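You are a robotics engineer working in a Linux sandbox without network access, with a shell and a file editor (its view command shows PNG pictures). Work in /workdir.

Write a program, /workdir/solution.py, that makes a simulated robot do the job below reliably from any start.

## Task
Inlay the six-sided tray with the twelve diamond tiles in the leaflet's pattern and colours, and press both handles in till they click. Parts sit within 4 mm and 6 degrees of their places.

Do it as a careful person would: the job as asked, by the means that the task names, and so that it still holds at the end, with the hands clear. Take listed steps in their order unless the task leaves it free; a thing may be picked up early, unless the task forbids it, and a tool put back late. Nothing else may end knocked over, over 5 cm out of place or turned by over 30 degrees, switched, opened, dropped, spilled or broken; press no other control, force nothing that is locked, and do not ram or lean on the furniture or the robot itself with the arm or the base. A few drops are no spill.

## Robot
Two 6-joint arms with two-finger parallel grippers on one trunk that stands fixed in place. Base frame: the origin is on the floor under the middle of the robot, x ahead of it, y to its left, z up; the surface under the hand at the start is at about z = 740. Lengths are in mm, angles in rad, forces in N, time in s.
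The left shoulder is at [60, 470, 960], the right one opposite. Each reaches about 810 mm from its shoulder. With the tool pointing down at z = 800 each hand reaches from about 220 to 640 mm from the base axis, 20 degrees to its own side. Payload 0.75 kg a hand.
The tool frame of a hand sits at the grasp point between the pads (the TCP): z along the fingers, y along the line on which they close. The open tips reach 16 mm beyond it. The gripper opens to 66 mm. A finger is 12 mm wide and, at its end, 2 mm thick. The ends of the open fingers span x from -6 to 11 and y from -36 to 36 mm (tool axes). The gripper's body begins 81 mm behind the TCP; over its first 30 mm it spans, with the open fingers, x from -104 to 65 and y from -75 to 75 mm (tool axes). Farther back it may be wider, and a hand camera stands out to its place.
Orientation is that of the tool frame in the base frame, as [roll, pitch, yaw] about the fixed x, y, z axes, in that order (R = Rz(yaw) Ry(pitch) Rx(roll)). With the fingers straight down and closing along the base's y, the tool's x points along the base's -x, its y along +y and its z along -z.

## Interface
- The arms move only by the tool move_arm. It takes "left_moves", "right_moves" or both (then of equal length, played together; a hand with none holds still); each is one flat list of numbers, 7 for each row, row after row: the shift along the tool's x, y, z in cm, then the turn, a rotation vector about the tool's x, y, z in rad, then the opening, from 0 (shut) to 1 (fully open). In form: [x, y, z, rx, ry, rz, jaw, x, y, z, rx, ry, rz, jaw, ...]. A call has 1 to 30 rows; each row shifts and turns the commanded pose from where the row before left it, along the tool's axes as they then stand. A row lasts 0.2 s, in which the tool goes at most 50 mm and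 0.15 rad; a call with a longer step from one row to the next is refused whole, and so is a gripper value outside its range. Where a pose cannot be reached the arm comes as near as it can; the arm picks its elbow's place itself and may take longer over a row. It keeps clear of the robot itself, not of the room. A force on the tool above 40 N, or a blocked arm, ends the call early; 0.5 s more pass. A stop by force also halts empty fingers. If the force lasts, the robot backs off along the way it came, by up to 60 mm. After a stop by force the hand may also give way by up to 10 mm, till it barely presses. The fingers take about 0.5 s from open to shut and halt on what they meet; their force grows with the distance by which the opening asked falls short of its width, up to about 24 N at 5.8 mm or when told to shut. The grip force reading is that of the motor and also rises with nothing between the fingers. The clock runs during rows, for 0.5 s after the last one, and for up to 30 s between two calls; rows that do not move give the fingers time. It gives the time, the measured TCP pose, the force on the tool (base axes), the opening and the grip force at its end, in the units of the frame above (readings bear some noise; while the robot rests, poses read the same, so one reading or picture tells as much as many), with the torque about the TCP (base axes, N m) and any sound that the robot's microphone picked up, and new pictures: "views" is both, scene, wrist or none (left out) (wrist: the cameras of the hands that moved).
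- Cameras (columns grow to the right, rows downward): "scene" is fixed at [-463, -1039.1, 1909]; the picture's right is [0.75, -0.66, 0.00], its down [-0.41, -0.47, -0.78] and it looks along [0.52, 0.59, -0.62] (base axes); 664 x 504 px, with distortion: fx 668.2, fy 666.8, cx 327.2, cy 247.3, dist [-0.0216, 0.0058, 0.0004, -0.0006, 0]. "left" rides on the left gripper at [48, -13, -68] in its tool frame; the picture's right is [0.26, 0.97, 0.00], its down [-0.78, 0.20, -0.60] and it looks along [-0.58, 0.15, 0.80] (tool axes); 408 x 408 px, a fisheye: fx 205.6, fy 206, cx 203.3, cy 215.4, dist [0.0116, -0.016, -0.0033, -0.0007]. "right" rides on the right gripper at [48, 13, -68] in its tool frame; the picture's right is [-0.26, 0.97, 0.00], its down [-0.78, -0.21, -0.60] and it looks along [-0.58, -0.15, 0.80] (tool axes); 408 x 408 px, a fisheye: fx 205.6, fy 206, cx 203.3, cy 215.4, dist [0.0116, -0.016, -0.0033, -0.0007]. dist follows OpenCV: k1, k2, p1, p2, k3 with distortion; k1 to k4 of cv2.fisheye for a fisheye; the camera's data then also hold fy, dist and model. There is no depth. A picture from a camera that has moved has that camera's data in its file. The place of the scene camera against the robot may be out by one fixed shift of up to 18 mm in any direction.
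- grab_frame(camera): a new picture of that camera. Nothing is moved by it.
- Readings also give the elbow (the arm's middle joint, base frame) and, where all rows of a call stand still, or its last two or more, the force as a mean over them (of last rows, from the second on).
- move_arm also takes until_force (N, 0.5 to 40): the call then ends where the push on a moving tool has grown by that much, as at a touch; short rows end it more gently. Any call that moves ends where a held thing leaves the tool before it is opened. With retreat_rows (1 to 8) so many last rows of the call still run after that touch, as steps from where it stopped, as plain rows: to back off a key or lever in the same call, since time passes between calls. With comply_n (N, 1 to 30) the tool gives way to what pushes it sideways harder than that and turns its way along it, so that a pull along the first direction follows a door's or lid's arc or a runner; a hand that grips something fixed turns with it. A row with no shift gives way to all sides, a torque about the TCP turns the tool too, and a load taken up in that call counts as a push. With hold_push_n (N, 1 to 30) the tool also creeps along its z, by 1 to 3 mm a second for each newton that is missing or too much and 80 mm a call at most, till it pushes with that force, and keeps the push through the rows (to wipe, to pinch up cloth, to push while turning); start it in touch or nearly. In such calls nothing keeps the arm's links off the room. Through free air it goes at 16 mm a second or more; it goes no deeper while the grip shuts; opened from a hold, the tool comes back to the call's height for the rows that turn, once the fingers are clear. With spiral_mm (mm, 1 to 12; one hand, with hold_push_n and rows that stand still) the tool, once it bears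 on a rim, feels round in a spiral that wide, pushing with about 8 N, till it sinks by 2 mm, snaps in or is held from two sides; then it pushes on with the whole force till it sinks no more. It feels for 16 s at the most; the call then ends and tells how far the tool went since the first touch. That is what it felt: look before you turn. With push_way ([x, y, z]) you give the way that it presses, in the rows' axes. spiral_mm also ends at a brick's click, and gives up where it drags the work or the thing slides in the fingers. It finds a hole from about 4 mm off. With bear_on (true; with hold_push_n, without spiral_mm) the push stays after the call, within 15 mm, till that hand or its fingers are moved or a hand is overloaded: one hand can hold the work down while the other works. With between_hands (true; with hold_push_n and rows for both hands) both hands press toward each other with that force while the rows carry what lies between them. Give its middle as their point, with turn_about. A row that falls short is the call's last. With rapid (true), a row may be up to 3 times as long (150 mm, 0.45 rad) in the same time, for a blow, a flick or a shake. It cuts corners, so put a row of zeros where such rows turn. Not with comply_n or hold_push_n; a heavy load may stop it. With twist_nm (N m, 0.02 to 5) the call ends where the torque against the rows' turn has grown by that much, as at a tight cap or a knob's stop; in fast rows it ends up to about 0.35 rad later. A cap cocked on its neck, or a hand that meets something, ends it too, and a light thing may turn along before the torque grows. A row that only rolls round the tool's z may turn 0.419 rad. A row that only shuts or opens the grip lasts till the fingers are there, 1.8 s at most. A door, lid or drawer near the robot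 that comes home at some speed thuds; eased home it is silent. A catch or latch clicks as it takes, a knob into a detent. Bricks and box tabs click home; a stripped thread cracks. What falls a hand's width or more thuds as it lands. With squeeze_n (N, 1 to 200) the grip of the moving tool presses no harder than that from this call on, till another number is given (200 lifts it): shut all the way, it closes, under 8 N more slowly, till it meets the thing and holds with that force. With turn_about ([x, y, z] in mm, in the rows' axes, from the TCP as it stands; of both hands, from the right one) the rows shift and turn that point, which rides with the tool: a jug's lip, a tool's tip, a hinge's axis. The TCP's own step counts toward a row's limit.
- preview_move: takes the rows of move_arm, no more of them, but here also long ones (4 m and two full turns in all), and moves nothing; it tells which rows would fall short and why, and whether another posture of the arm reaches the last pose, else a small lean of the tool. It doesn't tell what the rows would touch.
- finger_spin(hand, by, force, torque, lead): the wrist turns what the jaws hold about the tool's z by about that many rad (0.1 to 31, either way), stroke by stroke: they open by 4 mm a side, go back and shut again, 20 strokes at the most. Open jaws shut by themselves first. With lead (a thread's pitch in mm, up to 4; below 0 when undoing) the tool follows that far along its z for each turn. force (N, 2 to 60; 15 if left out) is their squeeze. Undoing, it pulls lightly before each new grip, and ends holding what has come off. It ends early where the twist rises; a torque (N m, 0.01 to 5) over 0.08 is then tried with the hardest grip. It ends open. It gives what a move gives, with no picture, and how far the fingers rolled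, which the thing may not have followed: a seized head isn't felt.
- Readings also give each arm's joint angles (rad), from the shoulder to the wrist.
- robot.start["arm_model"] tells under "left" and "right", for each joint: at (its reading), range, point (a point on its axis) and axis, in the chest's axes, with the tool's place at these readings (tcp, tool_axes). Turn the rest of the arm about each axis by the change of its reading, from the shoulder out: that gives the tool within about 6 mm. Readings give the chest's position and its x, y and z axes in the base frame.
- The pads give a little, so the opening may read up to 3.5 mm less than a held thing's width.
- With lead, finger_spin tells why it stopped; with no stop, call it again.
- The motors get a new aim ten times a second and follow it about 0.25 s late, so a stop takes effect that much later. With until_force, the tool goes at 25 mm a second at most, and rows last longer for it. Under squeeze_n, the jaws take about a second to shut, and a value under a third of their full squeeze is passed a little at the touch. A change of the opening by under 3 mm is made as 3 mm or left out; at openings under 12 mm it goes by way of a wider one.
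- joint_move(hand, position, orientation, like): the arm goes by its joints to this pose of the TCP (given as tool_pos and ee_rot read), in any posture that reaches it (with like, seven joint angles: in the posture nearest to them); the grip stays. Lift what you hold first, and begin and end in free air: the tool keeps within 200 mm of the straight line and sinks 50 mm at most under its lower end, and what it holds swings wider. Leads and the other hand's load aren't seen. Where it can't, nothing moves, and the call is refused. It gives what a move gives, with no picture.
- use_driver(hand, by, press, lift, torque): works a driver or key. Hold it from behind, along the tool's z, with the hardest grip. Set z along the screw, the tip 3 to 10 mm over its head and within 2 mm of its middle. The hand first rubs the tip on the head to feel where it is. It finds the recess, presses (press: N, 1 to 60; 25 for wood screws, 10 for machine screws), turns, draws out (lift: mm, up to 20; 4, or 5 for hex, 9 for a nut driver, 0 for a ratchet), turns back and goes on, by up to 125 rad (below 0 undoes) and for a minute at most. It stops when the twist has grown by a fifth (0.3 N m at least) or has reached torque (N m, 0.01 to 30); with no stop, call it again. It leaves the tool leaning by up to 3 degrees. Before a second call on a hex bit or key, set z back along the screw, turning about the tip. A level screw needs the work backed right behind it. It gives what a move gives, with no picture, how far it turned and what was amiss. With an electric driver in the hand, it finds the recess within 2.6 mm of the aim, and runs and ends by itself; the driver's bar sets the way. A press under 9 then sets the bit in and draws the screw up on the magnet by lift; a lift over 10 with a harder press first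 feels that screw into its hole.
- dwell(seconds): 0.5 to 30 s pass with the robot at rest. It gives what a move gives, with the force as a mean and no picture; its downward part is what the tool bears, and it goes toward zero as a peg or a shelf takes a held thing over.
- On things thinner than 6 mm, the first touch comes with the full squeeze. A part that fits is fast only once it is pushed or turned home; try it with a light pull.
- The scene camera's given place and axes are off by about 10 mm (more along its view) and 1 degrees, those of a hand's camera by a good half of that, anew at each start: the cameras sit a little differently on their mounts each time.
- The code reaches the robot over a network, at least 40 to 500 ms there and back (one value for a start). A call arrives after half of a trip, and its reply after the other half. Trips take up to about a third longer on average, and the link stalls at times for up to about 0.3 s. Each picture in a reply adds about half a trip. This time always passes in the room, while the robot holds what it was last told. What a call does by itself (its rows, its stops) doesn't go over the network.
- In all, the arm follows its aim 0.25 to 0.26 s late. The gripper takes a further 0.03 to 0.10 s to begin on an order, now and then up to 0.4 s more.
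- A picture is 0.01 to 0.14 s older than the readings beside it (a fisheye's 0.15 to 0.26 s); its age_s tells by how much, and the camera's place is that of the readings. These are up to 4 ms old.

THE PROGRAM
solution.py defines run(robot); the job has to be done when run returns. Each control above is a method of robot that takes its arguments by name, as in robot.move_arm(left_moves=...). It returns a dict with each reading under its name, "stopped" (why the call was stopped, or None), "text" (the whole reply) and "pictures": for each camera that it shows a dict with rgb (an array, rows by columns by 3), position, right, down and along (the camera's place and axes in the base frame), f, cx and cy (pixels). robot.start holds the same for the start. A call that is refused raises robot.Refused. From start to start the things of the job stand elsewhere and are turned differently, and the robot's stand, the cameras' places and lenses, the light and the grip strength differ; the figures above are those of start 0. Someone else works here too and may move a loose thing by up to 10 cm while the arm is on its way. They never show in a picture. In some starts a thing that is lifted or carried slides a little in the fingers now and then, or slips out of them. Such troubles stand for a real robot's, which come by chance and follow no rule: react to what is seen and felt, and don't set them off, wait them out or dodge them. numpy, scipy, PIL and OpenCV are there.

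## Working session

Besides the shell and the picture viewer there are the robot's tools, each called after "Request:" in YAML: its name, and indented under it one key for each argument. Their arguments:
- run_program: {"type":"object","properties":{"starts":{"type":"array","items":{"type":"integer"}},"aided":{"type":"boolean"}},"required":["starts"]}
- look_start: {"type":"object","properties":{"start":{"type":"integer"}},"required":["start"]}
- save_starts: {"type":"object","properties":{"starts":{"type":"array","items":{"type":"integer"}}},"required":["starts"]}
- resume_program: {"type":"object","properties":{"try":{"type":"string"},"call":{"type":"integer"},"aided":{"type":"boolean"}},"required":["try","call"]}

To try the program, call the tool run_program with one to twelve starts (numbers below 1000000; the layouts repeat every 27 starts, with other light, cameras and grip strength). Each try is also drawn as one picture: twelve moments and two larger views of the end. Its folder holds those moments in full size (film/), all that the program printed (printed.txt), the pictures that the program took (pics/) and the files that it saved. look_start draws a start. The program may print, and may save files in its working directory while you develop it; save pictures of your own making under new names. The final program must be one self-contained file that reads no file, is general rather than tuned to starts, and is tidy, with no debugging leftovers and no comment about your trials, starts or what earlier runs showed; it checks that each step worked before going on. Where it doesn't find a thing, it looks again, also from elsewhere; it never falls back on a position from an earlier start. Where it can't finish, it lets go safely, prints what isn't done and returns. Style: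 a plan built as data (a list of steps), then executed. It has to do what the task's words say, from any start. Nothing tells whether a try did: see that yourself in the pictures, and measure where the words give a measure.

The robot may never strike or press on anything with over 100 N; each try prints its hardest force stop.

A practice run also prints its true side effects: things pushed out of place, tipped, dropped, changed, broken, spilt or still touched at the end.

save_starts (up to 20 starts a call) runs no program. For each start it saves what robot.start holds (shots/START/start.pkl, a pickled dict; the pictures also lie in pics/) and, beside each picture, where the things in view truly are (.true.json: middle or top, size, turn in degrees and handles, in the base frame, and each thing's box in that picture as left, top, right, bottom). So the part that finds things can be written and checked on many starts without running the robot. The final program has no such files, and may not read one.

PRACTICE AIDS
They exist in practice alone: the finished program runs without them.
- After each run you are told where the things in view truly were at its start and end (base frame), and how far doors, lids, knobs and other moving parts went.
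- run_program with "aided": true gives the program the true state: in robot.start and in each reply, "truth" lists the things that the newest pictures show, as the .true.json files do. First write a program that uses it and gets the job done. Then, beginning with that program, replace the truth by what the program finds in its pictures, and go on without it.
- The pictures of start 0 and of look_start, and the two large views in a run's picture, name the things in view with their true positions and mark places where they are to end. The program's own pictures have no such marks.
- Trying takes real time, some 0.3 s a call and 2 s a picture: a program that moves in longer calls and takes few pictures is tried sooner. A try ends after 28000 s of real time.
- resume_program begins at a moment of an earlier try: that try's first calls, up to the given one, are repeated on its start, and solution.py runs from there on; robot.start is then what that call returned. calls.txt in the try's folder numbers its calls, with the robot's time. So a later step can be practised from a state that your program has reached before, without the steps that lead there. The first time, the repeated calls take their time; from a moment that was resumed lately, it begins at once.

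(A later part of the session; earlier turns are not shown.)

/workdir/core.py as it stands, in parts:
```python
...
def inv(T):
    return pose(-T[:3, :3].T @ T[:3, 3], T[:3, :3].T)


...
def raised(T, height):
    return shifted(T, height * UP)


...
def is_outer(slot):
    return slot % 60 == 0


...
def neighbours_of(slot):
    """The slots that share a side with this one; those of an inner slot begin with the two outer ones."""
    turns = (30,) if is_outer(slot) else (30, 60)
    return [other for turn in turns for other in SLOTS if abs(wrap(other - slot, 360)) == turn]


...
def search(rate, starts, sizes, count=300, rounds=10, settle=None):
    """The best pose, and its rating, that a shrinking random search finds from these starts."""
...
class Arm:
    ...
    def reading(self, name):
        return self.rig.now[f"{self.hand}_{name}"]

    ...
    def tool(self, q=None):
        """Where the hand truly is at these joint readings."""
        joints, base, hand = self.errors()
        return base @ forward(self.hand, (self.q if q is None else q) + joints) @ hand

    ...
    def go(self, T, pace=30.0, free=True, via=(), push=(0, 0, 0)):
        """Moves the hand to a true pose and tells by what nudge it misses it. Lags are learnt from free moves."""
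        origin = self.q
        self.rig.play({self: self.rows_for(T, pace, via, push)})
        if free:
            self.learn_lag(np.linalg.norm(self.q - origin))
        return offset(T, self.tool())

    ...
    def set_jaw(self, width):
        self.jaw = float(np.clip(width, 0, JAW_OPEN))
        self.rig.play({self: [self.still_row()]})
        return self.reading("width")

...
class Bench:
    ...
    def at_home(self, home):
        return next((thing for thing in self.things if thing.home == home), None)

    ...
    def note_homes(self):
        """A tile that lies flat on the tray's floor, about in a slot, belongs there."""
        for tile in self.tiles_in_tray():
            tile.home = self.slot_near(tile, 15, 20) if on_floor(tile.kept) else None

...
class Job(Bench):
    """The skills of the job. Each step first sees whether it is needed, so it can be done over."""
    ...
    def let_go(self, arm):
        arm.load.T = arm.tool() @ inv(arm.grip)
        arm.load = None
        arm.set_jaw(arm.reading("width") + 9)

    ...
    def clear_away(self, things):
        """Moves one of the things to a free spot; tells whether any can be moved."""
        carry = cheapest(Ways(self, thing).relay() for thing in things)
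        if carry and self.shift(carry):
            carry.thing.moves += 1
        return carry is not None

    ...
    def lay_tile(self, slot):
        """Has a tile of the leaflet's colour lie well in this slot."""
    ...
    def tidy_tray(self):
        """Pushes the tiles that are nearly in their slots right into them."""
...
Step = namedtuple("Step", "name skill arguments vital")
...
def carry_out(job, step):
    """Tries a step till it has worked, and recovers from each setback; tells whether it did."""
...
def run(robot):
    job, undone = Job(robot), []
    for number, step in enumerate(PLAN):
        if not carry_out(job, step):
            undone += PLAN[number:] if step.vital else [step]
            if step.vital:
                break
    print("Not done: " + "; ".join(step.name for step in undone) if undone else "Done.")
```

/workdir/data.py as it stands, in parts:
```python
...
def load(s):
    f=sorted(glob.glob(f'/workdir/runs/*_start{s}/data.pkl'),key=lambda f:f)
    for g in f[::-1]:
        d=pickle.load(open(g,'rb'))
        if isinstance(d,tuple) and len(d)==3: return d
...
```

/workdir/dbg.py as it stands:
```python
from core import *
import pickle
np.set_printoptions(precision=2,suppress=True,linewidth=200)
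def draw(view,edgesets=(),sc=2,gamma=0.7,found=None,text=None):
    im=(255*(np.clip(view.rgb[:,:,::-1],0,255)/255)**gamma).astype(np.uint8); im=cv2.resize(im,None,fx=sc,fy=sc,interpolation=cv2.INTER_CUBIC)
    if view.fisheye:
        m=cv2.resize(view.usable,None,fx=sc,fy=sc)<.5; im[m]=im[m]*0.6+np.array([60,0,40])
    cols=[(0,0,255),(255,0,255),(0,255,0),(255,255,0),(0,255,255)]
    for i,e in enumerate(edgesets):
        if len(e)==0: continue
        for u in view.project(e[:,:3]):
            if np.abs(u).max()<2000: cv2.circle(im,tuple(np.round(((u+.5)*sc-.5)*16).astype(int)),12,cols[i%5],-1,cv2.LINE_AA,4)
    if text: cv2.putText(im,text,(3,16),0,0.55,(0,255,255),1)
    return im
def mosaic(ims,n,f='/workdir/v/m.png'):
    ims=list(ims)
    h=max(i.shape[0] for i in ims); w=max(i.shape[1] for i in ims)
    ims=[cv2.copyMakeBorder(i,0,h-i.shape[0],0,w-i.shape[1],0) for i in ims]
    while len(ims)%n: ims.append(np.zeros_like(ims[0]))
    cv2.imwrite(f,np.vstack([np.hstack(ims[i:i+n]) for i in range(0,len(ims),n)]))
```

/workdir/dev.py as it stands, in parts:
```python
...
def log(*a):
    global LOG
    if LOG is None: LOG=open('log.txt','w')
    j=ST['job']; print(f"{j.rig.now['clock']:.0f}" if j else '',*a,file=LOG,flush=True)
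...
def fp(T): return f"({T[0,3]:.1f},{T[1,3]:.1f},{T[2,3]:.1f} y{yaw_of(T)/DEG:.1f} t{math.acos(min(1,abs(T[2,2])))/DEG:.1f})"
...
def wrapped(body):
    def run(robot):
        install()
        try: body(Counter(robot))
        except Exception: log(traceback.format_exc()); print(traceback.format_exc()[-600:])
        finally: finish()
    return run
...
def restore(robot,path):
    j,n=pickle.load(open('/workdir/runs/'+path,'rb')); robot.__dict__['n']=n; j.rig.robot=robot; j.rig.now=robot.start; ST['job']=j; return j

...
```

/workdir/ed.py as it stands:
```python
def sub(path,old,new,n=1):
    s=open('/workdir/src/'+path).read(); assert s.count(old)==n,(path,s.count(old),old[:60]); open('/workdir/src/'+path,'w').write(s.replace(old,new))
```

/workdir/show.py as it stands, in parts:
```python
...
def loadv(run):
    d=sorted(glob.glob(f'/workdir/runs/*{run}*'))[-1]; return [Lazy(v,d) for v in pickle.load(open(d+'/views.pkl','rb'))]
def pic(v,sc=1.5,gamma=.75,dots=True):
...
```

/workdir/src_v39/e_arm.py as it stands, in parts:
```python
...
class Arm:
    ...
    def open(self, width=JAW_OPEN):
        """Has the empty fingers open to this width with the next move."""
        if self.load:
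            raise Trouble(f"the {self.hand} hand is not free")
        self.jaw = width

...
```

```bash
cd /workdir && cut -c1-170 runs/041_start175/log.txt | grep -v -E 'set_jaw| go ' | awk '/> lay_tile.*-150/{f=1} f' | head -110
```

```text
990 > lay_tile  -150
990  > set_tile  -150
990   > fetch 
990    > clear_away  []
990    < clear_away  = False 
990    > pick  <0.88 green(538.0,-360.0,767.7 y97.1 t16.7) R w48/60 c0.13 tool-tilt32 ->(452.5,47.3,783.0 y30.0 t0.0)>
1000      refind view109 green(538.9,-366.1,764.8 y97.0 t17.8) True (72, 72) [ 0.9 -6.1 -2.9] [2.1 4.9 1.3]
1004      refind view110 green(538.9,-365.4,764.2 y96.9 t17.9) True (72, 72) [-0.   0.8 -0.6] [0.1 1.  0.2]
1014    < pick  = True 
1014   < fetch  = <0.88 green(538.9,-365.4,764.2 y96.9 t17.9) R w48/60 c0.13 tool-tilt36 ->(452.5,47.3,783.0 y30.0 t0.0)> 
1028    grip view111 shift(tool) [-0.6 -0.8  0.1] turn [ 1.4 -0.  -0.3] (66, 76) 1 (66, 76) w 46.5
1028    tray view111 158 160 [-0.3  0.4  0.4] [-0.02 -0.03  0.45]
1028 HELD 111 (-40.5,-25.0,70.7 y29.4 t1.3)
1032    grip view112 shift(tool) [0.1 0.1 0.4] turn [-0.  -1.2  0.3] (67, 76) 1 (67, 76) w 46.5
1032    tray view112 116 120 [-0.3  0.  -0.4] [0.03 0.02 0.06]
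1032 HELD 112 (-42.9,-25.7,44.1 y30.0 t0.9)
1038    grip view113 shift(tool) [ 0.3  0.1 -0.9] turn [-0.6  1.1 -0.4] (57, 58) 1 (57, 58) w 46.5
1038    tray view113 84 88 [0.1 0.  0.5] [ 0.03 -0.09  0.03]
1038 HELD 113 (-42.6,-26.0,22.3 y30.6 t1.6)
1057    tray view114 171 175 [-0.8 -0.2 -0.3] [-0.02  0.1   0.1 ]
1057    refind view114 blue(453.0,-1.6,775.0 y-30.7 t0.0) True (56, 72) [0.2 0.5 0.1] [ 0.  -0.  -0.7]
1057    refind view114 blue(453.8,96.8,775.1 y-29.8 t0.1) True (54, 64) [1.2 0.9 0.1] [-0.  -0.1  0.3]
1057    refind view114 cream(495.9,22.7,775.0 y90.1 t0.0) False (28, 72) [0. 0. 0.] [0. 0. 0.]
1057    refind view114 cream(409.9,71.3,775.0 y-90.0 t0.0) False (17, 72) [0. 0. 0.] [0. 0. 0.]
1057    refind view114 green(452.0,46.8,775.0 y30.0 t0.0) False (39, 72) [0. 0. 0.] [0. 0. 0.]
1057   > study  green(452.0,46.8,775.0 y30.0 t0.0) [452.0, 46.8, 775.0]
1069     tray view115 136 142 [-0.8  0.2 -0.1] [-0.05  0.12  0.17]
1073     tray view116 165 174 [-0.7  0.2 -0.7] [-0.03  0.06  0.16]
1073    < locate  = fit(453.4,47.8,774.9 y26.5 t1.2) 38/72 
1073   < study  = False 
1073  ! set_tile Trouble('a green tile has gone from its place')
1073 ! lay_tile Trouble('a green tile has gone from its place')
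1073 > empty_hands 
1073 > find_tray  L
1078  < spot_tray  = [(493.9,72.6,754.9 y0.6 t1.9) 0.71] 
1078   tray view117 264 266 [-1.2 -0.4 -0.6] [ 0.12 -0.07  0.14]
1078 > survey 
1084   tray view118 94 104 [ 0.2 -0.2 -0.1] [0.01 0.03 0.05]
1093   tray view120 261 263 [ 0.1  0.3 -0.4] [ 0.03 -0.06  0.18]
1102   tray view121 87 91 [ 1.  -0.1 -0.2] [-0.05 -0.05  0.01]
1112   tray view123 195 197 [ 0.7  0.9 -0.1] [ 0.02 -0.05  0.28]
1112  > study  green(474.2,71.0,755.0 y0.4 t0.0) [468.2, 51.0, 765.0] [view118 view119 view120 view121 view122 view123]
1124    tray view124 128 131 [-0.3  0.4  0. ] [0.02 0.02 0.04]
1129    tray view125 152 162 [0.  0.5 0.1] [-0.07 -0.04 -0.08]
1129   < locate  = fit(466.6,55.9,794.0 y53.9 t23.4) 28/55 
1129  < study  = False 
1129  > study  brass(474.2,71.2,755.0 y0.3 t0.0) [645.2, 390.2, 765.0] [view118 view119 view120 view121 view122 view123]
1138   < locate  = fit(649.8,369.6,762.4 y-90.6 t60.3) 144/169 
1138  < study  = True [1.0s]
1138  > study  brass(474.2,71.2,755.0 y0.3 t0.0) [687.2, -287.8, 765.0] [view118 view119 view120 view121 view122 view123]
1150   < locate  = fit(694.5,-269.5,746.6 y-83.6 t89.5) 148/192 
1150  < study  = True [1.1s]
1156   tray view130 70 80 [-0.1 -0.4 -0. ] [-0.02  0.01 -0.03]
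1183   tray view135 197 203 [ 0.1  0.  -0.3] [ 0.03 -0.04  0.02]
1193   tray view136 50 55 [-0.1  0.   0.1] [-0.02 -0.04  0.05]
1216   tray view141 164 169 [-0.   0.8  0.3] [0.11 0.05 0.27]
1216  > study  green(474.4,71.2,755.0 y0.4 t0.0) [471.4, 51.2, 765.0] [view118 view119 view120 view121 view122 view123]
1228    tray view142 130 137 [-0.1  0.2  0.2] [ 0.03 -0.02 -0.02]
1233    tray view143 158 168 [-0.4  0.1 -0.1] [-0.07  0.05 -0.11]
1233   < locate  = fit(453.3,47.2,775.1 y28.2 t1.5) 34/72 
1233  < study  = False 
1233 ! survey Trouble('not found: green tile')
1233 > review_inlay 
1237   tray view144 221 226 [ 0.2 -0.2 -0.3] [-0.04  0.01 -0.01]
1237   refind view144 cream(579.6,71.8,775.0 y-90.1 t0.1) True (72, 72) [-0.  -0.4 -0. ] [-0.  -0.  -0.3]
1237   refind view144 cream(409.3,70.5,775.0 y-89.6 t0.0) False (25, 72) [0. 0. 0.] [0. 0. 0.]
1237   refind view144 blue(536.4,145.3,775.0 y150.8 t0.0) True (72, 72) [ 0.1  0.1 -0. ] [0.  0.1 0.3]
1237   refind view144 green(451.6,144.7,774.9 y-149.8 t0.0) True (72, 72) [0.2 0.2 0. ] [ 0.  -0.  -0.4]
1237   refind view144 green(537.3,-1.6,775.0 y30.0 t0.1) False (51, 70) [0. 0. 0.] [0. 0. 0.]
1237   refind view144 blue(452.9,-2.2,775.0 y-30.4 t0.0) False (33, 59) [0. 0. 0.] [0. 0. 0.]
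1237   refind view144 green(536.7,95.7,775.0 y-150.7 t0.1) True (72, 72) [-2.  -0.3 -0. ] [ 0.  -0.1 -1.1]
1237   refind view144 blue(537.1,48.3,776.4 y149.8 t2.2) True (52, 72) [-1.4  0.2  1.4] [-2.2 -0.2 -0.4]
1237   refind view144 cream(495.2,120.7,775.0 y90.3 t0.0) True (72, 72) [0.3 0.1 0. ] [-0. -0.  0.]
1237   refind view144 cream(495.7,22.4,775.0 y90.5 t0.0) False (18, 63) [0. 0. 0.] [0. 0. 0.]
1237   refind view144 blue(454.2,95.9,775.0 y-29.4 t0.0) True (67, 72) [ 1.1 -0.4 -0.1] [-0.  0.  0.]
1243   tray view145 203 222 [-0.1  0.1 -0.4] [-0.01 -0.06 -0.  ]
1243   refind view145 cream(409.3,70.5,775.0 y-89.6 t0.0) False (16, 72) [0. 0. 0.] [0. 0. 0.]
1243   refind view145 green(537.2,-1.6,775.0 y30.0 t0.1) False (28, 33) [0. 0. 0.] [0. 0. 0.]
1243   refind view145 blue(452.8,-2.2,775.0 y-30.4 t0.0) False (52, 72) [0. 0. 0.] [0. 0. 0.]
1243   refind view145 cream(495.6,22.4,775.0 y90.5 t0.0) False (28, 72) [0. 0. 0.] [0. 0. 0.]
1255   tray view146 190 196 [-0.6  0.1 -0.2] [0.06 0.09 0.16]
1255   refind view146 cream(409.3,70.5,775.0 y-89.6 t0.0) False (32, 72) [0. 0. 0.] [0. 0. 0.]
1255   refind view146 green(538.5,-1.0,775.0 y29.8 t0.1) True (61, 72) [ 1.2  0.5 -0. ] [ 0.   0.1 -0.2]
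1255   refind view146 blue(453.0,-1.7,775.0 y-30.5 t0.0) True (59, 72) [ 0.1  0.5 -0. ] [-0.  -0.  -0.1]
1255   refind view146 cream(495.7,22.5,775.0 y90.5 t0.0) False (28, 72) [0. 0. 0.] [0. 0. 0.]
1261   tray view147 164 192 [-0.5  0.4  0.3] [-0.01  0.01  0.19]
1261   refind view147 cream(409.4,70.5,775.0 y-89.6 t0.0) False (20, 69) [0. 0. 0.] [0. 0. 0.]
1261   refind view147 cream(495.7,22.5,775.0 y90.6 t0.0) False (35, 72) [0. 0. 0.] [0. 0. 0.]
1273   tray view148 232 233 [-0.2 -0.1  0.1] [-0.09 -0.08 -0.06]
1273   refind view148 cream(409.3,70.5,775.0 y-89.6 t0.0) False (34, 72) [0. 0. 0.] [0. 0. 0.]
1277   tray view149 141 142 [ 0.1  0.2 -0.1] [ 0.07  0.01 -0.09]
1277   refind view149 cream(495.7,22.5,775.0 y90.5 t0.0) False (23, 72) [0. 0. 0.] [0. 0. 0.]
1277  > survey 
1283    tray view150 84 95 [-0.4 -0.2 -0.1] [ 0.01  0.01 -0.08]
1292    tray view152 260 264 [ 0.2 -0.  -0.5] [-0.01 -0.07  0.02]
1301    tray view153 95 99 [ 0.5  0.1 -0. ] [-0.02 -0.03 -0.01]
1311    tray view155 189 194 [-0.1  0.7 -0.3] [0.05 0.03 0.1 ]
1311   > study  green(474.5,71.3,755.0 y0.4 t0.0) [468.5, 51.3, 765.0] [view150 view151 view152 view153 view154 view155]
1323     tray view156 129 133 [-0.1 -0.   0. ] [ 0.    0.01 -0.01]
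1329     tray view157 159 173 [ 0.  -0.2 -0.4] [-0.01 -0.04 -0.1 ]
1329    < locate  = fit(453.1,47.7,774.5 y26.3 t2.6) 38/72 
1329   < study  = False 
1329   > study  cream(474.6,71.3,755.0 y0.4 t0.0) [264.6, 573.3, 765.0] [view150 view151 view152 view153 view154 view155]
1339    < locate  = fit(156.3,699.6,764.8 y143.1 t16.2) 17/72 
1339    < locate  = fit(217.1,711.6,762.7 y39.5 t19.7) 26/64 
1339    < locate  = fit(255.8,614.7,750.7 y58.5 t1.5) 18/72 
1339   < study  = False 
1339   > study  cream(474.6,71.3,755.0 y0.4 t0.0) [423.6, 60.3, 765.0] [view150 view151 view152 view153 view154 view155]
1350     tray view160 110 128 [-0.3  0.4  0.3] [ 0.02 -0.    0.11]
1355     tray view161 172 177 [ 0.2 -0.3 -0.3] [ 0.01 -0.05 -0.1 ]
```

```bash
cd /workdir && sed -n '/# ---- the tiles/,/# ---- the handles/p' src/i_job.py
```

```text
    # ---- the tiles

    def lay_tile(self, slot):
        """Has a tile of the leaflet's colour lie well in this slot."""
        self.tidy_tray()
        if not self.at_home(slot):
            self.make_room(slot)
            self.set_tile(slot)
            self.tidy_tray()
        if not self.at_home(slot):
            raise Trouble("the tile does not lie flat in its slot")

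    def laid(self, *without):
        """The poses, in the tray, of the tiles that lie in their slots."""
        return [thing.kept for thing in self.lying(*without) if thing.home in SLOTS]

    def entry(self, slot):
        return easiest_entry(slot, self.laid())

    def set_tile(self, slot):
        """Lowers a tile into its slot where it has most room, and pushes it outward against its neighbours."""
        rig = self.rig
        carry = self.fetch(self.scheme[lie_of(slot)], raised(rig.tray @ slot_pose(slot), 8))
        arm, tile, turned = carry.arm, carry.thing, inv(rig.tray) @ carry.goal
        entry, _ = self.entry(slot)

        def hand_at(local, height):
            return raised(rig.tray @ twin_near(local, turned), height) @ arm.grip

        def lowest():
            return -apply(arm.grip, np.vstack(both_fingers(FINGER_END, TILE_WIDTH)))[:, 2].min()

        def sunk():
            return TILE_LEVEL + TILE_THICK - (inv(rig.tray) @ arm.tool() @ inv(arm.grip))[2, 3]

        def seat(miss):
            """Tells False if the tile rides up instead."""
            for turn in (0, 30, -30) if is_outer(slot) else (0, 0):
                way = (rig.tray[:3, :3] @ rot_z((slot + turn) * DEG))[:, 0]
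                height = lowest() + 0.5 + np.clip(0.6 * miss[2], -1.5, 5)
                miss = arm.go(hand_at(slot_pose(slot, SEATED), height), 3, free=False, push=SEATING_FORCE * way)
                if sunk() < 1.2 or miss[:3] @ way < -4.5:
                    return False
            arm.go(arm.tool(), free=False)
            return True
        self.travel(arm, hand_at(entry, 50))
        self.sight_tray(arm)
        arm.go(hand_at(entry, 24), 10)
        rode_up = False
        for attempt in range(8):
            aim = shifted(entry, 0.35 * (attempt // 2) * rot_z(2.4 * attempt)[0])
            self.look(arm)
            arm.go(hand_at(aim, 16), 6)
            miss = arm.go(hand_at(aim, lowest() - 0.5), 4, free=False)
            self.look(arm)
            if sunk() > max(2.0, 0.5 * (TILE_THICK - lowest())):
                if rode_up or seat(miss):
                    break
                rode_up = True
            arm.go(hand_at(entry, 24), 8, free=False, via=[raised(arm.tool(), 4)])
        else:
            raise Trouble("the tile does not go into its slot")
        self.let_go(arm)
        tile.T = rig.tray @ twin_near(entry if rode_up else slot_pose(slot, SEATED), turned)
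        self.look_over(arm, tile)

    def look_over(self, arm, tile):
        """Takes the hand up from a tile in the tray and sees how that and its neighbours now lie."""
        self.back_off(arm, 50)
        arm.set_jaw(JAW_OPEN)
        view = self.sight_tray(arm)
        for other in self.lying(tile):
            if other.home in SLOTS and np.linalg.norm(other.place - tile.place) < 70:
                self.refind(other, view)
        if not self.refind(tile, view) or room_about(tile.kept, self.laid(tile))[0] < -3.5:
            tile.home = None
            self.find_again(tile)
            self.note_homes()

    def sight_tray(self, arm):
        """A look that shows the tray, from where the hand is or else from a little way off."""
        here = arm.tool()
        inward = unit((self.rig.tray - here)[:3, 3] * [1, 1, 0])
        for aside in (None, 45, -45):
            if aside:
                arm.go(shifted(here, aside * inward + 25 * UP), 20)
            view = self.look(arm)
            if view.has_tray:
                return view
        raise Trouble("the tray cannot be made out")

    def shove(self, tile, slot, way=None):
        """Pushes a tile toward its slot's outer end with the shut fingers, by the side that suits best."""
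        def lack():
            return (self.rig.tray @ slot_pose(slot, SEATED))[:3, 3] - tile.place
        shove = best_shove(self, tile, lack() * [1, 1, 0] if way is None else way)
        if shove is None or tile.shoves >= 8:
            return
        arm, T, way = shove
        tile.shoves += 1
        beside = inv(tile.T) @ T
        arm.open()
        self.travel(arm, backed(T, 55))
        if not self.refind(tile, self.look(arm)):
            raise Trouble(f"a {tile} does not lie as it did")
        arm.set_jaw(0)
        T = tile.T @ beside
        for height in (22, 12):
            arm.go(raised(T, height), 10)
        if arm.go(T, 6, free=False)[2] > -4:
            T = shifted(T, (lack() @ way + STANDOFF) * way)
            arm.go(T, 2, free=False)
            arm.go(T, 2, free=False, push=SEATING_FORCE * way)
            arm.go(shifted(arm.tool(), -3 * way), 3, free=False)
        self.look_over(arm, tile)

    def tidy_tray(self):
        """Pushes the tiles that are nearly in their slots right into them."""
        for tile in self.tiles_in_tray():
            for _ in range(4):
                slot = self.slot_near(tile, 25, 30)
                if slot is None or is_inlaid(tile) or tile.home is None and Ways(self, tile).relay():
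                    break
                self.shove(tile, slot)

    def make_room(self, slot):
        """Pushes the neighbours of a slot that is too narrow away from it, the worst first."""
        def outward(tile):
            normals = at_height(side_normals(outline_of(tile.kept)), 0)
            return normals[np.argmax(normals @ (tile.kept - slot_pose(slot))[:3, 3])]
        tiles = [self.at_home(other) for other in neighbours_of(slot) if self.at_home(other)]
        for tile in sorted(tiles, key=lambda tile: outward(tile) @ (tile.kept - slot_pose(tile.home))[:3, 3]):
            if self.entry(slot)[1] < LEAST_SLACK and tile.home is not None:
                self.shove(tile, tile.home, self.rig.tray[:3, :3] @ outward(tile))

    def review_inlay(self):
        """Looks over the tiles in the tray, closely at any that seem amiss, and seeks afresh those that have gone."""
        doubtful, gone = [tile for tile in self.tiles_in_tray() if not self.burdens(tile)], []
        for arm, heading in itertools.product(self.arms, (-45, 0)):
            if doubtful:
                middle = apply(self.rig.tray, [-15, 15 * arm.side, RIM_TOP])
                view = self.look_at(arm, middle, 165, heading=heading * arm.side * DEG)
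                doubtful = [tile for tile in doubtful
                            if not (view.has_tray and self.refind(tile, view) and is_inlaid(tile))]
        for tile in doubtful:
            arm = self.arm_near(tile.place)
            arm.open()
            self.travel(arm, self.viewpoint(arm, tile.place, 140))
            if not self.refind(tile, self.sight_tray(arm)):
                gone.append(tile)
        for tile in gone:
            tile.home = None
        if gone:
            self.survey()

    def check_inlay(self):
        """Looks over the whole pattern and makes good what is amiss."""
        self.review_inlay()
        for slot in SLOTS:
            self.lay_tile(slot)
        if not all(is_inlaid(self.at_home(slot)) for slot in SLOTS):
            raise Trouble("a tile lies askew")

    # ---- the handles
```

```bash
cd /workdir && python - <<'E'
from show import *
V=loadv('041_start175')
mosaic([pic(V[n],1.33,gamma=1.0,dots=False)[:400] for n in (114,116,144,146,148,149)],3)
E
sed -n 126,235p src/f_find.py
```

```text
        return self.T[:3, 3]

    @property
    def held(self):
        return any(arm.load is self for arm in self.rig.arms)

    def trusts(self, fit):
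        return fit.share >= self.LEAST_SHARE and fit.met >= self.LEAST_MET

    def shows(self, view, T):
        """Whether the view has the thing's colour at this pose."""
        return agreement([view], self.stuff, apply(T, self.INSIDE)[None])[0] > -0.3

    def refit(self, view, solids):
        return self.fit([view], self.T, spread(4, 4), WIDE_REACHES, solids)

    def on_table(self):
        return (apply(self.T, self.POINTS)[:, 2] - self.RADII).min() < (TABLE_TOP + BOARD_TOP) / 2

    def rests(self, relief):
        return lambda poses: relief.rested(poses, self.POINTS, self.RADII)


def tile_grips():
    """Grips across either pair of a tile's sides."""
    grips = []
    for heading, lean, along in itertools.product((30, -30, 150, 210), range(-20, 36, 5), (0, 8, -8)):
        point = along * rot_z(heading * DEG)[:, 0]
        T = grip_pose(tool_axes(heading * DEG, lean * DEG), point, -UP, 5.5 + abs(lean) / 30)
        cost = 0.3 * (lean / 30) ** 2 + 0.1 * (lean < 0) + abs(along) / 20
        grips += [Grip(T, TILE_WIDTH, opening, cost + (60 - opening) / 20) for opening in (60, 54)]
    return grips


class Tile(Thing):
    POINTS, RADII = at_height(np.vstack([ring_of(TILE_CORNERS, 14), grid_in(TILE_CORNERS, 8)]), -TILE_THICK), 0.0
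    INSIDE = at_height(np.vstack([ring_of(TILE_CORNERS * 0.85, 6), ring_of(TILE_CORNERS * 0.45, 2)]), 0)
    OUTSIDE = at_height(ring_of(TILE_CORNERS * 1.22, 8), 0)
    LYING, SEEDS = raised(np.eye(4), TILE_THICK), (12, 0.3, 55)
    LEAST_MET, LEAST_SHARE, SURE_SHARE, COLOUR_WEIGHT = 34, 0.76, 0.85, 40
    SLIP = (6, 1, 5, 3, 14, 3)              # how it may shift and turn in the fingers, in tool axes
    GRIPS, CROSSING_COST = tile_grips(), 0

    def __str__(self):
        return f"{self.stuff} tile"

    def parts(self):
        return [apply(self.T, np.vstack([at_height(TILE_CORNERS, z) for z in (0, -TILE_THICK)]))]

    def faces(self):
        return np.split(self.parts()[0], 2)

    def solids(self):
        return [placed(TILE_SOLID, self.T)]

    def match(self, views, poses):
        """How well each pose puts the tile's colour on it and none around it; a held one shows its sides too."""
        def shown(outline, depths):
            return np.array([[view.evidence_at(self.stuff, carried(poses, outline - depth * UP)) for depth in depths]
                             for view in views])
        inside = shown(self.INSIDE, (0, TILE_THICK) if self.held else (0,))
        outside = shown(self.OUTSIDE, (0, TILE_THICK) if self.held else (3,))
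        return (inside.mean(1) - outside.min(1)).mean((0, 2)) / 2

    def judge(self, view, edges, inner, outer):
        """Takes a step for the tile's edge if what lies inside it is like the face farther in."""
        face = view.project(edges[:, POINT] - 5 * edges[:, OUT])[:, None]
        gap = np.log(view.sample(inner) + 12) - np.log(view.sample(face) + 12)
        light = gap.mean(2)
        unlike = (light / 0.3) ** 2 + ((gap - light[..., None]) ** 2).sum(2) / 0.14 ** 2
        return np.exp(-0.5 * unlike * view.sees(face)) * (0.75 + 0.25 * view.sample(inner, view.evidence(self.stuff)))

    def fit(self, views, T, info, reaches=(6, 4, 2.5, 2), solids=()):
        return fit_edges(views, HELD_TILE_EDGES if self.held else TILE_EDGES, T, info, reaches, solids, self.judge)

    def refit(self, view, solids):
        """In the tray it is taken to lie flat on the floor, unless another pose suits clearly better."""
        free = super().refit(view, solids)
        if not self.in_tray:
            return free
        starts = [flat_pose(*self.kept[:2, 3], TILE_LEVEL, yaw_of(self.kept))]
        starts += [T for T in map(slot_pose, SLOTS) if apart(T, self.kept)[0] < 8]
        flat = max((self.fit([view], self.rig.tray @ T, spread((4, 4, 0.25), (0.3, 0.3, 4)), WIDE_REACHES, solids)
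                    for T in starts), key=lambda fit: fit.merit)
        lies_flat = flat.merit > free.merit - 7 or on_floor(inv(self.rig.tray) @ free.T)
        return flat if self.trusts(flat) and lies_flat else free

    def guesses(self, views, place, relief):
        """Poses near a place that suit the colours in the views: in a slot, lying flat, then leaning."""
        def rate(poses):
            return self.match(views, poses)
        for T in (self.rig.tray @ slot_pose(slot) for slot in SLOTS):
            if np.linalg.norm(T[:2, 3] - place[:2]) < 22 and rate(T[None])[0] > 0.3:
                yield T
        flat = [pose(place, rot_z(yaw * DEG)) for yaw in range(0, 180, 15)]
        yield search(rate, flat, (9, 9, 0, 0, 0, 10), 200, 8, self.rests(relief))[0]
        for way in range(0, 360, 60):
            tilt = rot(25 * DEG * rot_z(way * DEG)[0])
            leaning = [pose(place, tilt @ T[:3, :3]) for T in flat]
            yield search(rate, leaning, (8, 8, 0, 6, 6, 10), 200, 8, self.rests(relief))[0]


def handle_grips():
    """Grips on a handle's bar, posts and collars; only deep ones on the middle of the bar serve to fit it."""
    grips = []
    for turn, lean, back in itertools.product(range(-130, 131, 10), range(-20, 41, 10), (0, math.pi)):
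        R = rot_x(turn * DEG) @ tool_axes(back, lean * DEG)
        for depth, x in itertools.product((2.5, 3.5, 5.5, 10.0), (0, 20, -20, 38, -38)):
            shallow = max(0.0, 6 - depth + TIP_HALF * math.sin(abs(lean) * DEG))
            sound = shallow < 4 and (x == 0 and depth > 3 or abs(x) == 20 and depth == 5.5)
```

View /workdir/v/m.png

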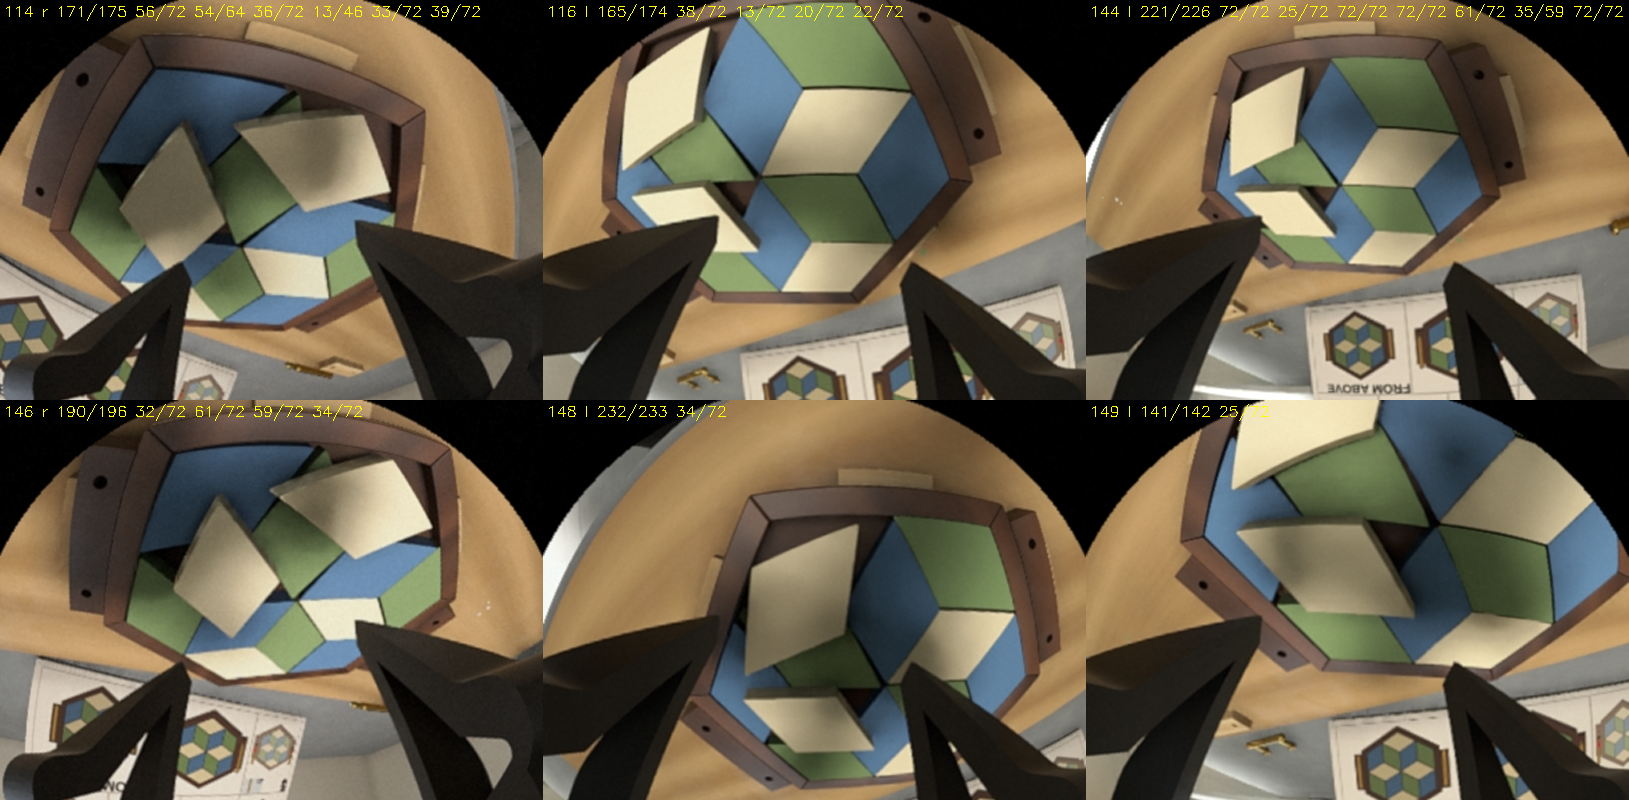

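```bash
cd /workdir && cut -c1-190 runs/041_start175/log.txt | awk '$1>=1028 && $1<=1057' | grep -v refind; echo; cut -c1-150 runs/041_start175/log.txt | awk '$1>1355' | grep -E '> (pick|set_tile|shove|put_down|lay_tile|review)|^[0-9]+ ! ' | sed -E 's/\.[0-9]//g; s/ w48.*//' | head -120
```

```text
1028    grip view111 shift(tool) [-0.6 -0.8  0.1] turn [ 1.4 -0.  -0.3] (66, 76) 1 (66, 76) w 46.5
1028    tray view111 158 160 [-0.3  0.4  0.4] [-0.02 -0.03  0.45]
1028 HELD 111 (-40.5,-25.0,70.7 y29.4 t1.3)
1030    go R (450.0,40.9,810.7 y-119.9 t19.8) miss [ 1.1  1.  -1. ] [ 0.1 -0.2 -0.3] F [0.4, 0.7, 2.0]
1032    grip view112 shift(tool) [0.1 0.1 0.4] turn [-0.  -1.2  0.3] (67, 76) 1 (67, 76) w 46.5
1032    tray view112 116 120 [-0.3  0.  -0.4] [0.03 0.02 0.06]
1032 HELD 112 (-42.9,-25.7,44.1 y30.0 t0.9)
1034    go R (450.2,41.0,803.3 y-119.6 t18.6) miss [ 0.1 -0.2  0.4] [ 0.2 -0.  -0.2] F [-4.2, -5.2, 0.8]
1037    go R (450.2,41.0,791.8 y-119.6 t18.6) miss [0.3 0.7 2.5] [ 0.3 -0.3 -0. ] F [-3.5, -4.6, 2.5]
1038    grip view113 shift(tool) [ 0.3  0.1 -0.9] turn [-0.6  1.1 -0.4] (57, 58) 1 (57, 58) w 46.5
1038    tray view113 84 88 [0.1 0.  0.5] [ 0.03 -0.09  0.03]
1038 HELD 113 (-42.6,-26.0,22.3 y30.6 t1.6)
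1041    go R (449.1,41.3,794.1 y-120.0 t19.6) miss [0.6 1.6 5. ] [ 0.6 -0.3  0.2] F [8.7, 6.8, -3.2] push [-2. -1.  0.]
1044    go R (449.1,41.3,795.6 y-120.0 t19.6) miss [0.6 1.6 6.3] [ 0.5 -0.2  0. ] F [6.8, 5.5, -2.1] push [-2. -1.  0.]
1045    go R (448.5,39.8,789.3 y-120.0 t19.0) miss [0.1 0.  0.6] [-0.  -0.  -0.1] F [0.2, -0.9, -0.8]
1051   < set_jaw R 55.50 = 47.90 
1056   < set_jaw R 66.00 = 65.80 
1057    tray view114 171 175 [-0.8 -0.2 -0.3] [-0.02  0.1   0.1 ]
1057   > study  green(452.0,46.8,775.0 y30.0 t0.0) [452.0, 46.8, 775.0]

1475 > lay_tile  -150
1475  > set_tile  -150
1475     > pick  <06 cream(420,60,784 y108 t15) L
1497     > put_down  L None
1512     > pick  <04 cream(490,22,787 y28 t0) R
1538     > put_down  R None
1552    > pick  <07 green(453,47,774 y26 t1) L
1606 ! lay_tile Trouble('the tile does not lie flat in its slot')
1673 > review_inlay 
1724 > lay_tile  -150
1724  > set_tile  -150
1724    > pick  <04 green(454,48,775 y29 t0) L
1771 ! lay_tile Trouble('the tile does not lie flat in its slot')
1841 > review_inlay 
1892 > lay_tile  -150
1892  > set_tile  -150
1892    > pick  <02 green(451,47,775 y30 t0) L
1936 ! lay_tile Trouble('the tile does not lie flat in its slot')
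2004 > review_inlay 
2055 > lay_tile  -150
2055  > set_tile  -150
2055    > pick  <02 green(450,47,775 y30 t0) L
2100 ! lay_tile Trouble('the tile does not lie flat in its slot')
2170 > review_inlay 
2220 > lay_tile  -150
2220  > set_tile  -150
2220    > pick  <02 green(451,46,775 y30 t0) R
2271 ! lay_tile Trouble('the tile does not lie flat in its slot')
2345 > review_inlay 
2397 > lay_tile  -150
2397  > set_tile  -150
2397    > pick  <11 green(453,47,775 y30 t0) L
2511 ! lay_tile Trouble('the tile does not go into its slot')
2513  > put_down  L
2604 > review_inlay 
2651 > lay_tile  -150
2651  > set_tile  -150
2651     > pick  <05 blue(459,84,775 y151 t0) L
2671     > put_down  L None
2685    > pick  <03 green(490,452,767 y78 t0) L
2740 ! lay_tile Trouble('the tile does not lie flat in its slot')
2804 > review_inlay 
2851 > lay_tile  -150
2851  > set_tile  -150
2851    > pick  <10 green(451,47,775 y30 t0) L
2900 ! lay_tile Trouble('the tile does not lie flat in its slot')
2967 > review_inlay 
3015 > review_inlay 
3056 > lay_tile  60
3056 > lay_tile  -60
3056 > lay_tile  180
3056  > set_tile  180
3056     > pick  <00 green(453,49,775 y32 t0) L
3077     > put_down  L None
3090    > pick  <08 cream(492,329,767 y31 t0) L
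3137 > lay_tile  0
3137 > lay_tile  120
3137 > lay_tile  -120
3137 > lay_tile  30
3137 > lay_tile  -30
3137 > lay_tile  90
3137 > lay_tile  -90
3137  > set_tile  -90
3137    > pick  <03 cream(495,-189,767 y120 t0) R
3190 > lay_tile  150
3190  > shove  cream(410,69,775 y90 t0) 180 [-0, -0, 0]
3222  > shove  green(452,144,774 y-149 t0) 120 [-0, 1, 0]
3248  > shove  cream(495,121,775 y90 t0) 90 [0, 0, 0]
3274  > set_tile  150
3274    > pick  <08 blue(592,251,767 y120 t0) L
3318 > lay_tile  -150
3318  > shove  cream(494,25,775 y89 t0) -90 [0, -0, 0]
3348  > set_tile  -150
3348    > pick  <06 green(514,451,768 y30 t0) L
3400   > pick  <09 brass(649,369,762 y-90 t60) L w12/24 c07 tool-tilt14 ->(494,196,809 y0 t0)>
3496   > pick  <09 brass(695,-270,746 y-83 t89) R w12/24 c07 tool-tilt30 ->(495,-53,809 y-179 t0)>
3603 > review_inlay 
3614 > lay_tile  60
3614 > lay_tile  -60
3614 > lay_tile  180
3614 > lay_tile  0
3614 > lay_tile  120
3614 > lay_tile  -120
3614 > lay_tile  30
3614 > lay_tile  -30
3614 > lay_tile  90
3614 > lay_tile  -90
3614 > lay_tile  150
3614 > lay_tile  -150
```

```bash
cd /workdir && python - <<'E'
import glob,re,numpy as np
rel=[]
for f in sorted(glob.glob('runs/0[34][014689]_*/log.txt')):
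    if f[5:8]<'034': continue
    L=open(f).read().split('\n'); slot=None
    for i,l in enumerate(L):
        m=re.search(r'> set_tile +(-?\d+)',l)
        if m: slot=int(m[1])
        m=re.search(r'set_jaw (.) (5[3-7]\.\d+) = ([\d.]+)',l)
        if m and ' go ' in L[i-1] and any('HELD' in x for x in L[i-7:i]):
            mm=[re.search(r'miss \[(.*?)\]',x) for x in L[i-3:i-1]]
            z=[float(x[1].split()[2]) for x in mm if x]
            nxt=[x for x in L[i:i+12] if 'refind' in x]
            rel.append((round(float(m[2])-float(m[3]),1),slot,z,f[5:18],l.split()[0],sum('False' in x for x in nxt)))
print(len(rel)); d=np.array([r[0] for r in rel]); print([(t,int((d>t).sum())) for t in (0.5,1,2,3,4,5,6,7)])
for r in sorted(rel,reverse=True)[:22]: print(r)
E
grep -n "def set_jaw" -A22 src/e_arm.py; grep -n "def neighbours_of" -A8 src/*.py
```

```text
543
[(0.5, 5), (1, 4), (2, 3), (3, 3), (4, 3), (5, 3), (6, 3), (7, 3)]
(7.6, -150, [5.0, 6.3], '041_start175/', '1051', 3)
(7.3, -150, [0.1, 0.9], '041_start175/', '3395', 0)
(7.1, 150, [1.2, 2.6], '038_start133/', '976', 0)
(1.3, -150, [-2.8, 0.6], '041_start167/', '1194', 0)
(0.6, 30, [1.6, 1.7], '036_start116/', '685', 0)
(0.5, 180, [-1.7, 0.6], '036_start115/', '401', 0)
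(0.5, -90, [1.0, 1.9], '036_start115/', '778', 0)
(0.5, -120, [3.2, 4.2], '036_start115/', '534', 0)
(0.4, -30, [1.8, 2.1], '041_start168/', '686', 0)
(0.4, -120, [6.1, 7.1], '038_start138/', '626', 0)
(0.3, 180, [2.5, 1.6], '041_start175/', '290', 0)
(0.3, 180, [0.3, -0.5], '041_start175/', '3132', 0)
(0.3, 180, [], '041_start175/', '3088', 0)
(0.3, 150, [-0.4, -0.5], '041_start175/', '3312', 0)
(0.3, 120, [3.4, 2.1], '038_start125/', '356', 0)
(0.3, 120, [-0.5, -0.4], '041_start175/', '441', 0)
(0.3, 90, [-0.8, -0.1], '041_start175/', '730', 0)
(0.3, 60, [3.5, 1.0], '041_start175/', '172', 0)
(0.3, 30, [-0.6, -1.0], '041_start175/', '558', 0)
(0.3, 0, [-0.7, -1.1], '041_start175/', '351', 0)
(0.3, -30, [0.7, -0.2], '036_start104/', '585', 0)
(0.3, -30, [-1.7, -2.3], '041_start175/', '604', 0)
190:    def set_jaw(self, width):
191-        self.jaw = float(np.clip(width, 0, JAW_OPEN))
192-        self.rig.play({self: [self.still_row()]})
193-        return self.reading("width")
194-
195-    def look(self):
196-        """A new picture from the hand's camera, without the parts that the hand takes up."""
197-        picture = self.rig.play({self: []}, views="wrist")["pictures"].get(self.hand)
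198-        view = View(picture or self.rig.robot.grab_frame(camera=self.hand)["pictures"][self.hand])
199-        view.arm, view.q, view.width = self, self.q.copy(), self.reading("width")
200-        self.frame(view)
201-        return view
202-
203-    def frame(self, view):
204-        """Gives a view its pose by what is now known of the arm."""
205-        view.T = self.tool(view.q) @ self.mount
206-        self.frame_mask(view)
207-
208-    def frame_mask(self, view):
209-        view.usable = view.lit.copy()
210-        view.usable[345:] = 0
211-        for part in both_fingers(FINGER_END, view.width) + both_fingers(FINGER_ROOT, view.width):
212-            view.cover(part, self.mount)
src/c_shapes.py:247:def neighbours_of(slot):
src/c_shapes.py-248-    """The slots that share a side with this one; those of an inner slot begin with the two outer ones."""
src/c_shapes.py-249-    turns = (30,) if is_outer(slot) else (30, 60)
src/c_shapes.py-250-    return [other for turn in turns for other in SLOTS if abs(wrap(other - slot, 360)) == turn]
src/c_shapes.py-251-
src/c_shapes.py-252-
src/c_shapes.py-253-def lug_pose(side):
src/c_shapes.py-254-    """The place of a handle that is pressed home."""
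src/c_shapes.py-255-    return pose((0, side * HOLE_Y, LUG_TOP + COLLAR_DEPTH))
```

```bash
cd /workdir && sed -n '/    def go(/,/    def open(/p' src/e_arm.py | head -75; grep -n "let_go" src/*.py
```

```text
    def go(self, T, pace=30.0, free=True, via=(), push=(0, 0, 0)):
        """Moves the hand to a true pose and tells by what nudge it misses it. Lags are learnt from free moves."""
        origin = self.q
        self.rig.play({self: self.rows_for(T, pace, via, push)})
        if free:
            self.learn_lag(np.linalg.norm(self.q - origin))
        return offset(T, self.tool())

    def shun(self):
        self.shunned.append(self.tool())

    def troubles_near(self, poses):
        """How many of the shunned poses each of these is like."""
        return sum((np.linalg.norm(poses[..., :2, 3] - T[:2, 3], axis=-1) < 45)
                   & ((poses[..., :3, :3] * T[:3, :3]).sum((-1, -2)) > 1 + 2 * math.cos(12 * DEG))
                   for T in self.shunned)

    def open(self, width=JAW_OPEN):
src/i_job.py:64:    def let_go(self, arm):
src/i_job.py:80:        self.let_go(arm)
src/i_job.py:283:        self.let_go(arm)
src/i_job.py:439:                self.let_go(arm)
```

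```bash
cd /workdir && cat > fix6.py <<'E'
from ed import sub
sub('i_job.py','''    def let_go(self, arm):
        arm.load.T = arm.tool() @ inv(arm.grip)
        arm.load = None
        arm.set_jaw(arm.reading("width") + 9)
''','''    def let_go(self, arm):
        """Opens the hand. Fingers that are wedged in beside the thing first draw it up till they are free."""
        width, T = arm.reading("width"), arm.tool()
        for height in (0, 3, 6, 9):
            if height:
                arm.set_jaw(0)
                arm.go(raised(T, height), 3, free=False)
            arm.load.T = arm.tool() @ inv(arm.grip)
            if arm.set_jaw(width + 9) > width + 4:
                break
        arm.load = None
''')
sub('i_job.py','''        """Has a tile of the leaflet's colour lie well in this slot."""
        self.tidy_tray()
''','''        """Has a tile of the leaflet's colour lie well in this slot; an inner one needs its outer neighbours first."""
        for other in () if is_outer(slot) else neighbours_of(slot)[:2]:
            if not self.at_home(other):
                self.lay_tile(other)
        self.tidy_tray()
''')
sub('i_job.py','''            if step.vital:
                break
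    print(''','''            if step.vital:
                break
        elif step.skill == "check_inlay":
            undone = [earlier for earlier in undone if earlier.skill not in ("lay_tile", "check_inlay")]
    print(''')
E
python fix6.py && ./build.sh && awk 'length>120' core.py | wc -l; grep CHECKPOINT runs/041_start175/log.txt; cat > solution.py <<'E'
import sys; sys.path.insert(0,'/workdir')
from dev import *
def body(robot):
    j=restore(robot,'041_start175/cp_lay_tile30.pkl')
    for s in (30,-30,90,-90,150,-150): carry_out(j,Step('t','lay_tile',(s,),False))
    carry_out(j,Step('c','check_inlay',(),False))
run=wrapped(body)
E
```

```text
0
120 CHECKPOINT draw_board call 47
505 CHECKPOINT lay_tile30 call 206
3400 CHECKPOINT fit_handleleft call 1320
3496 CHECKPOINT fit_handleright call 1352
```

Request:
resume_program:
  try: "041_start175"
  call: 206
  aided: true

```text
start 175: the program ran to its end; ended at 1061 s after 237 calls; force stops 0; side effects: none; picture: runs/042_start175/film.png
truly, at the start (base frame, mm): cream diamond tile middle [350.0, 307.0, 761.0], turned -86.0 degrees; cream diamond tile middle [558.0, -193.0, 761.0], turned -105.0 degrees; cream diamond tile middle [448.0, 427.0, 761.0], turned -88.0 degrees; cream diamond tile middle [448.0, -277.0, 761.0], turned -93.0 degrees; green diamond tile middle [438.0, -157.0, 761.0], turned -95.0 degrees; green diamond tile middle [541.0, 336.0, 761.0], turned -85.0 degrees; green diamond tile middle [543.0, -357.0, 761.0], turned 97.0 degrees; green diamond tile middle [328.0, 483.0, 761.0], turned -114.0 degrees; blue diamond tile middle [560.0, 489.0, 761.0], turned 89.0 degrees; blue diamond tile middle [350.0, -157.0, 761.0], turned -93.0 degrees; blue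 diamond tile middle [438.0, 307.0, 761.0], turned -86.0 degrees; blue diamond tile middle [360.0, -277.0, 761.0], turned -95.0 degrees; brass handle middle [659.0, 374.0, 757.0], turned 0.0 degrees; brass handle middle [713.0, -263.0, 747.0], turned 7.0 degrees; six-sided tray middle [495.0, 75.0, 765.0], turned -90.0 degrees; inlay carrying board middle [475.0, 75.0, 753.0], turned -90.0 degrees
truly, at the end (base frame, mm): cream diamond tile middle [579.0, 76.0, 769.0], turned 91.0 degrees; cream diamond tile middle [495.0, 26.0, 769.0], turned -89.0 degrees; cream diamond tile middle [409.0, 75.0, 769.0], turned 91.0 degrees; cream diamond tile middle [495.0, 125.0, 769.0], turned -89.0 degrees; green diamond tile middle [537.0, 2.0, 769.0], turned -149.0 degrees; green diamond tile middle [451.0, 148.0, 769.0], turned 31.0 degrees; green diamond tile middle [454.0, 52.0, 769.0], turned 31.0 degrees; green diamond tile middle [537.0, 101.0, 769.0], turned 30.0 degrees; blue diamond tile middle [453.0, 2.0, 769.0], turned -29.0 degrees; blue diamond tile middle [537.0, 53.0, 769.0], turned -30.0 degrees; blue diamond tile middle [536.0, 149.0, 769.0], turned -29.0 degrees; blue diamond tile middle [453.0, 101.0, 769.0], turned 151.0 degrees; brass handle middle [660.0, 374.0, 755.0], turned 0.0 degrees; brass handle middle [713.0, -263.0, 747.0], turned 7.0 degrees; six-sided tray middle [494.0, 75.0, 765.0], turned -89.0 degrees; inlay carrying board middle [475.0, 75.0, 753.0], turned -90.0 degrees
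```

```bash
cd /workdir && cut -c1-170 runs/042_start175/log.txt | grep -E 'set_jaw . 5[3-7]|^[0-9]+ +!' ; cut -c1-170 runs/042_start175/log.txt | grep -B7 -A8 -E 'set_jaw . 5[3-7].* = 4' | grep -v refind | head -40
```

```text
558   < set_jaw L 55.90 = 55.60 
631   < set_jaw L 55.50 = 55.60 
709     < set_jaw R 55.90 = 55.60 
789   < set_jaw L 55.90 = 55.60 
864   < set_jaw R 55.50 = 55.60 
907     < set_jaw R 55.90 = 55.60 
957   < set_jaw L 55.90 = 55.60 
1042   < set_jaw R 55.90 = 55.60 
```

```bash
cd /workdir && cat > solution.py <<'E'
import sys; sys.path.insert(0,'/workdir')
from dev import *
def body(robot):
    j=restore(robot,'041_start175/cp_lay_tile30.pkl')
    for s in (30,-30): carry_out(j,Step('t','lay_tile',(s,),False))
    lg=Job.let_go
    def lg2(self,arm):
        if arm.load.in_tray:
            T=arm.tool(); arm.go(raised(T,-6),3,free=False); log('PUSHED DOWN',round(arm.tool()[2,3]-T[2,3],1)); arm.go(arm.tool(),free=False)
        lg(self,arm); log('RELEASED',fp(arm.tool()))
    Job.let_go=lg2
    for s in (90,-90,150,-150): carry_out(j,Step('t','lay_tile',(s,),False))
    Job.let_go=lg
    carry_out(j,Step('c','check_inlay',(),False))
    log('REMOVING'); j.clear_away([j.at_home(-150)]); j.clear_away([j.at_home(180)]); j.note_homes()
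    carry_out(j,Step('t','lay_tile',(-150,),False))
    carry_out(j,Step('c','check_inlay',(),False))
run=wrapped(body)
E
```

```text
(no output)
```

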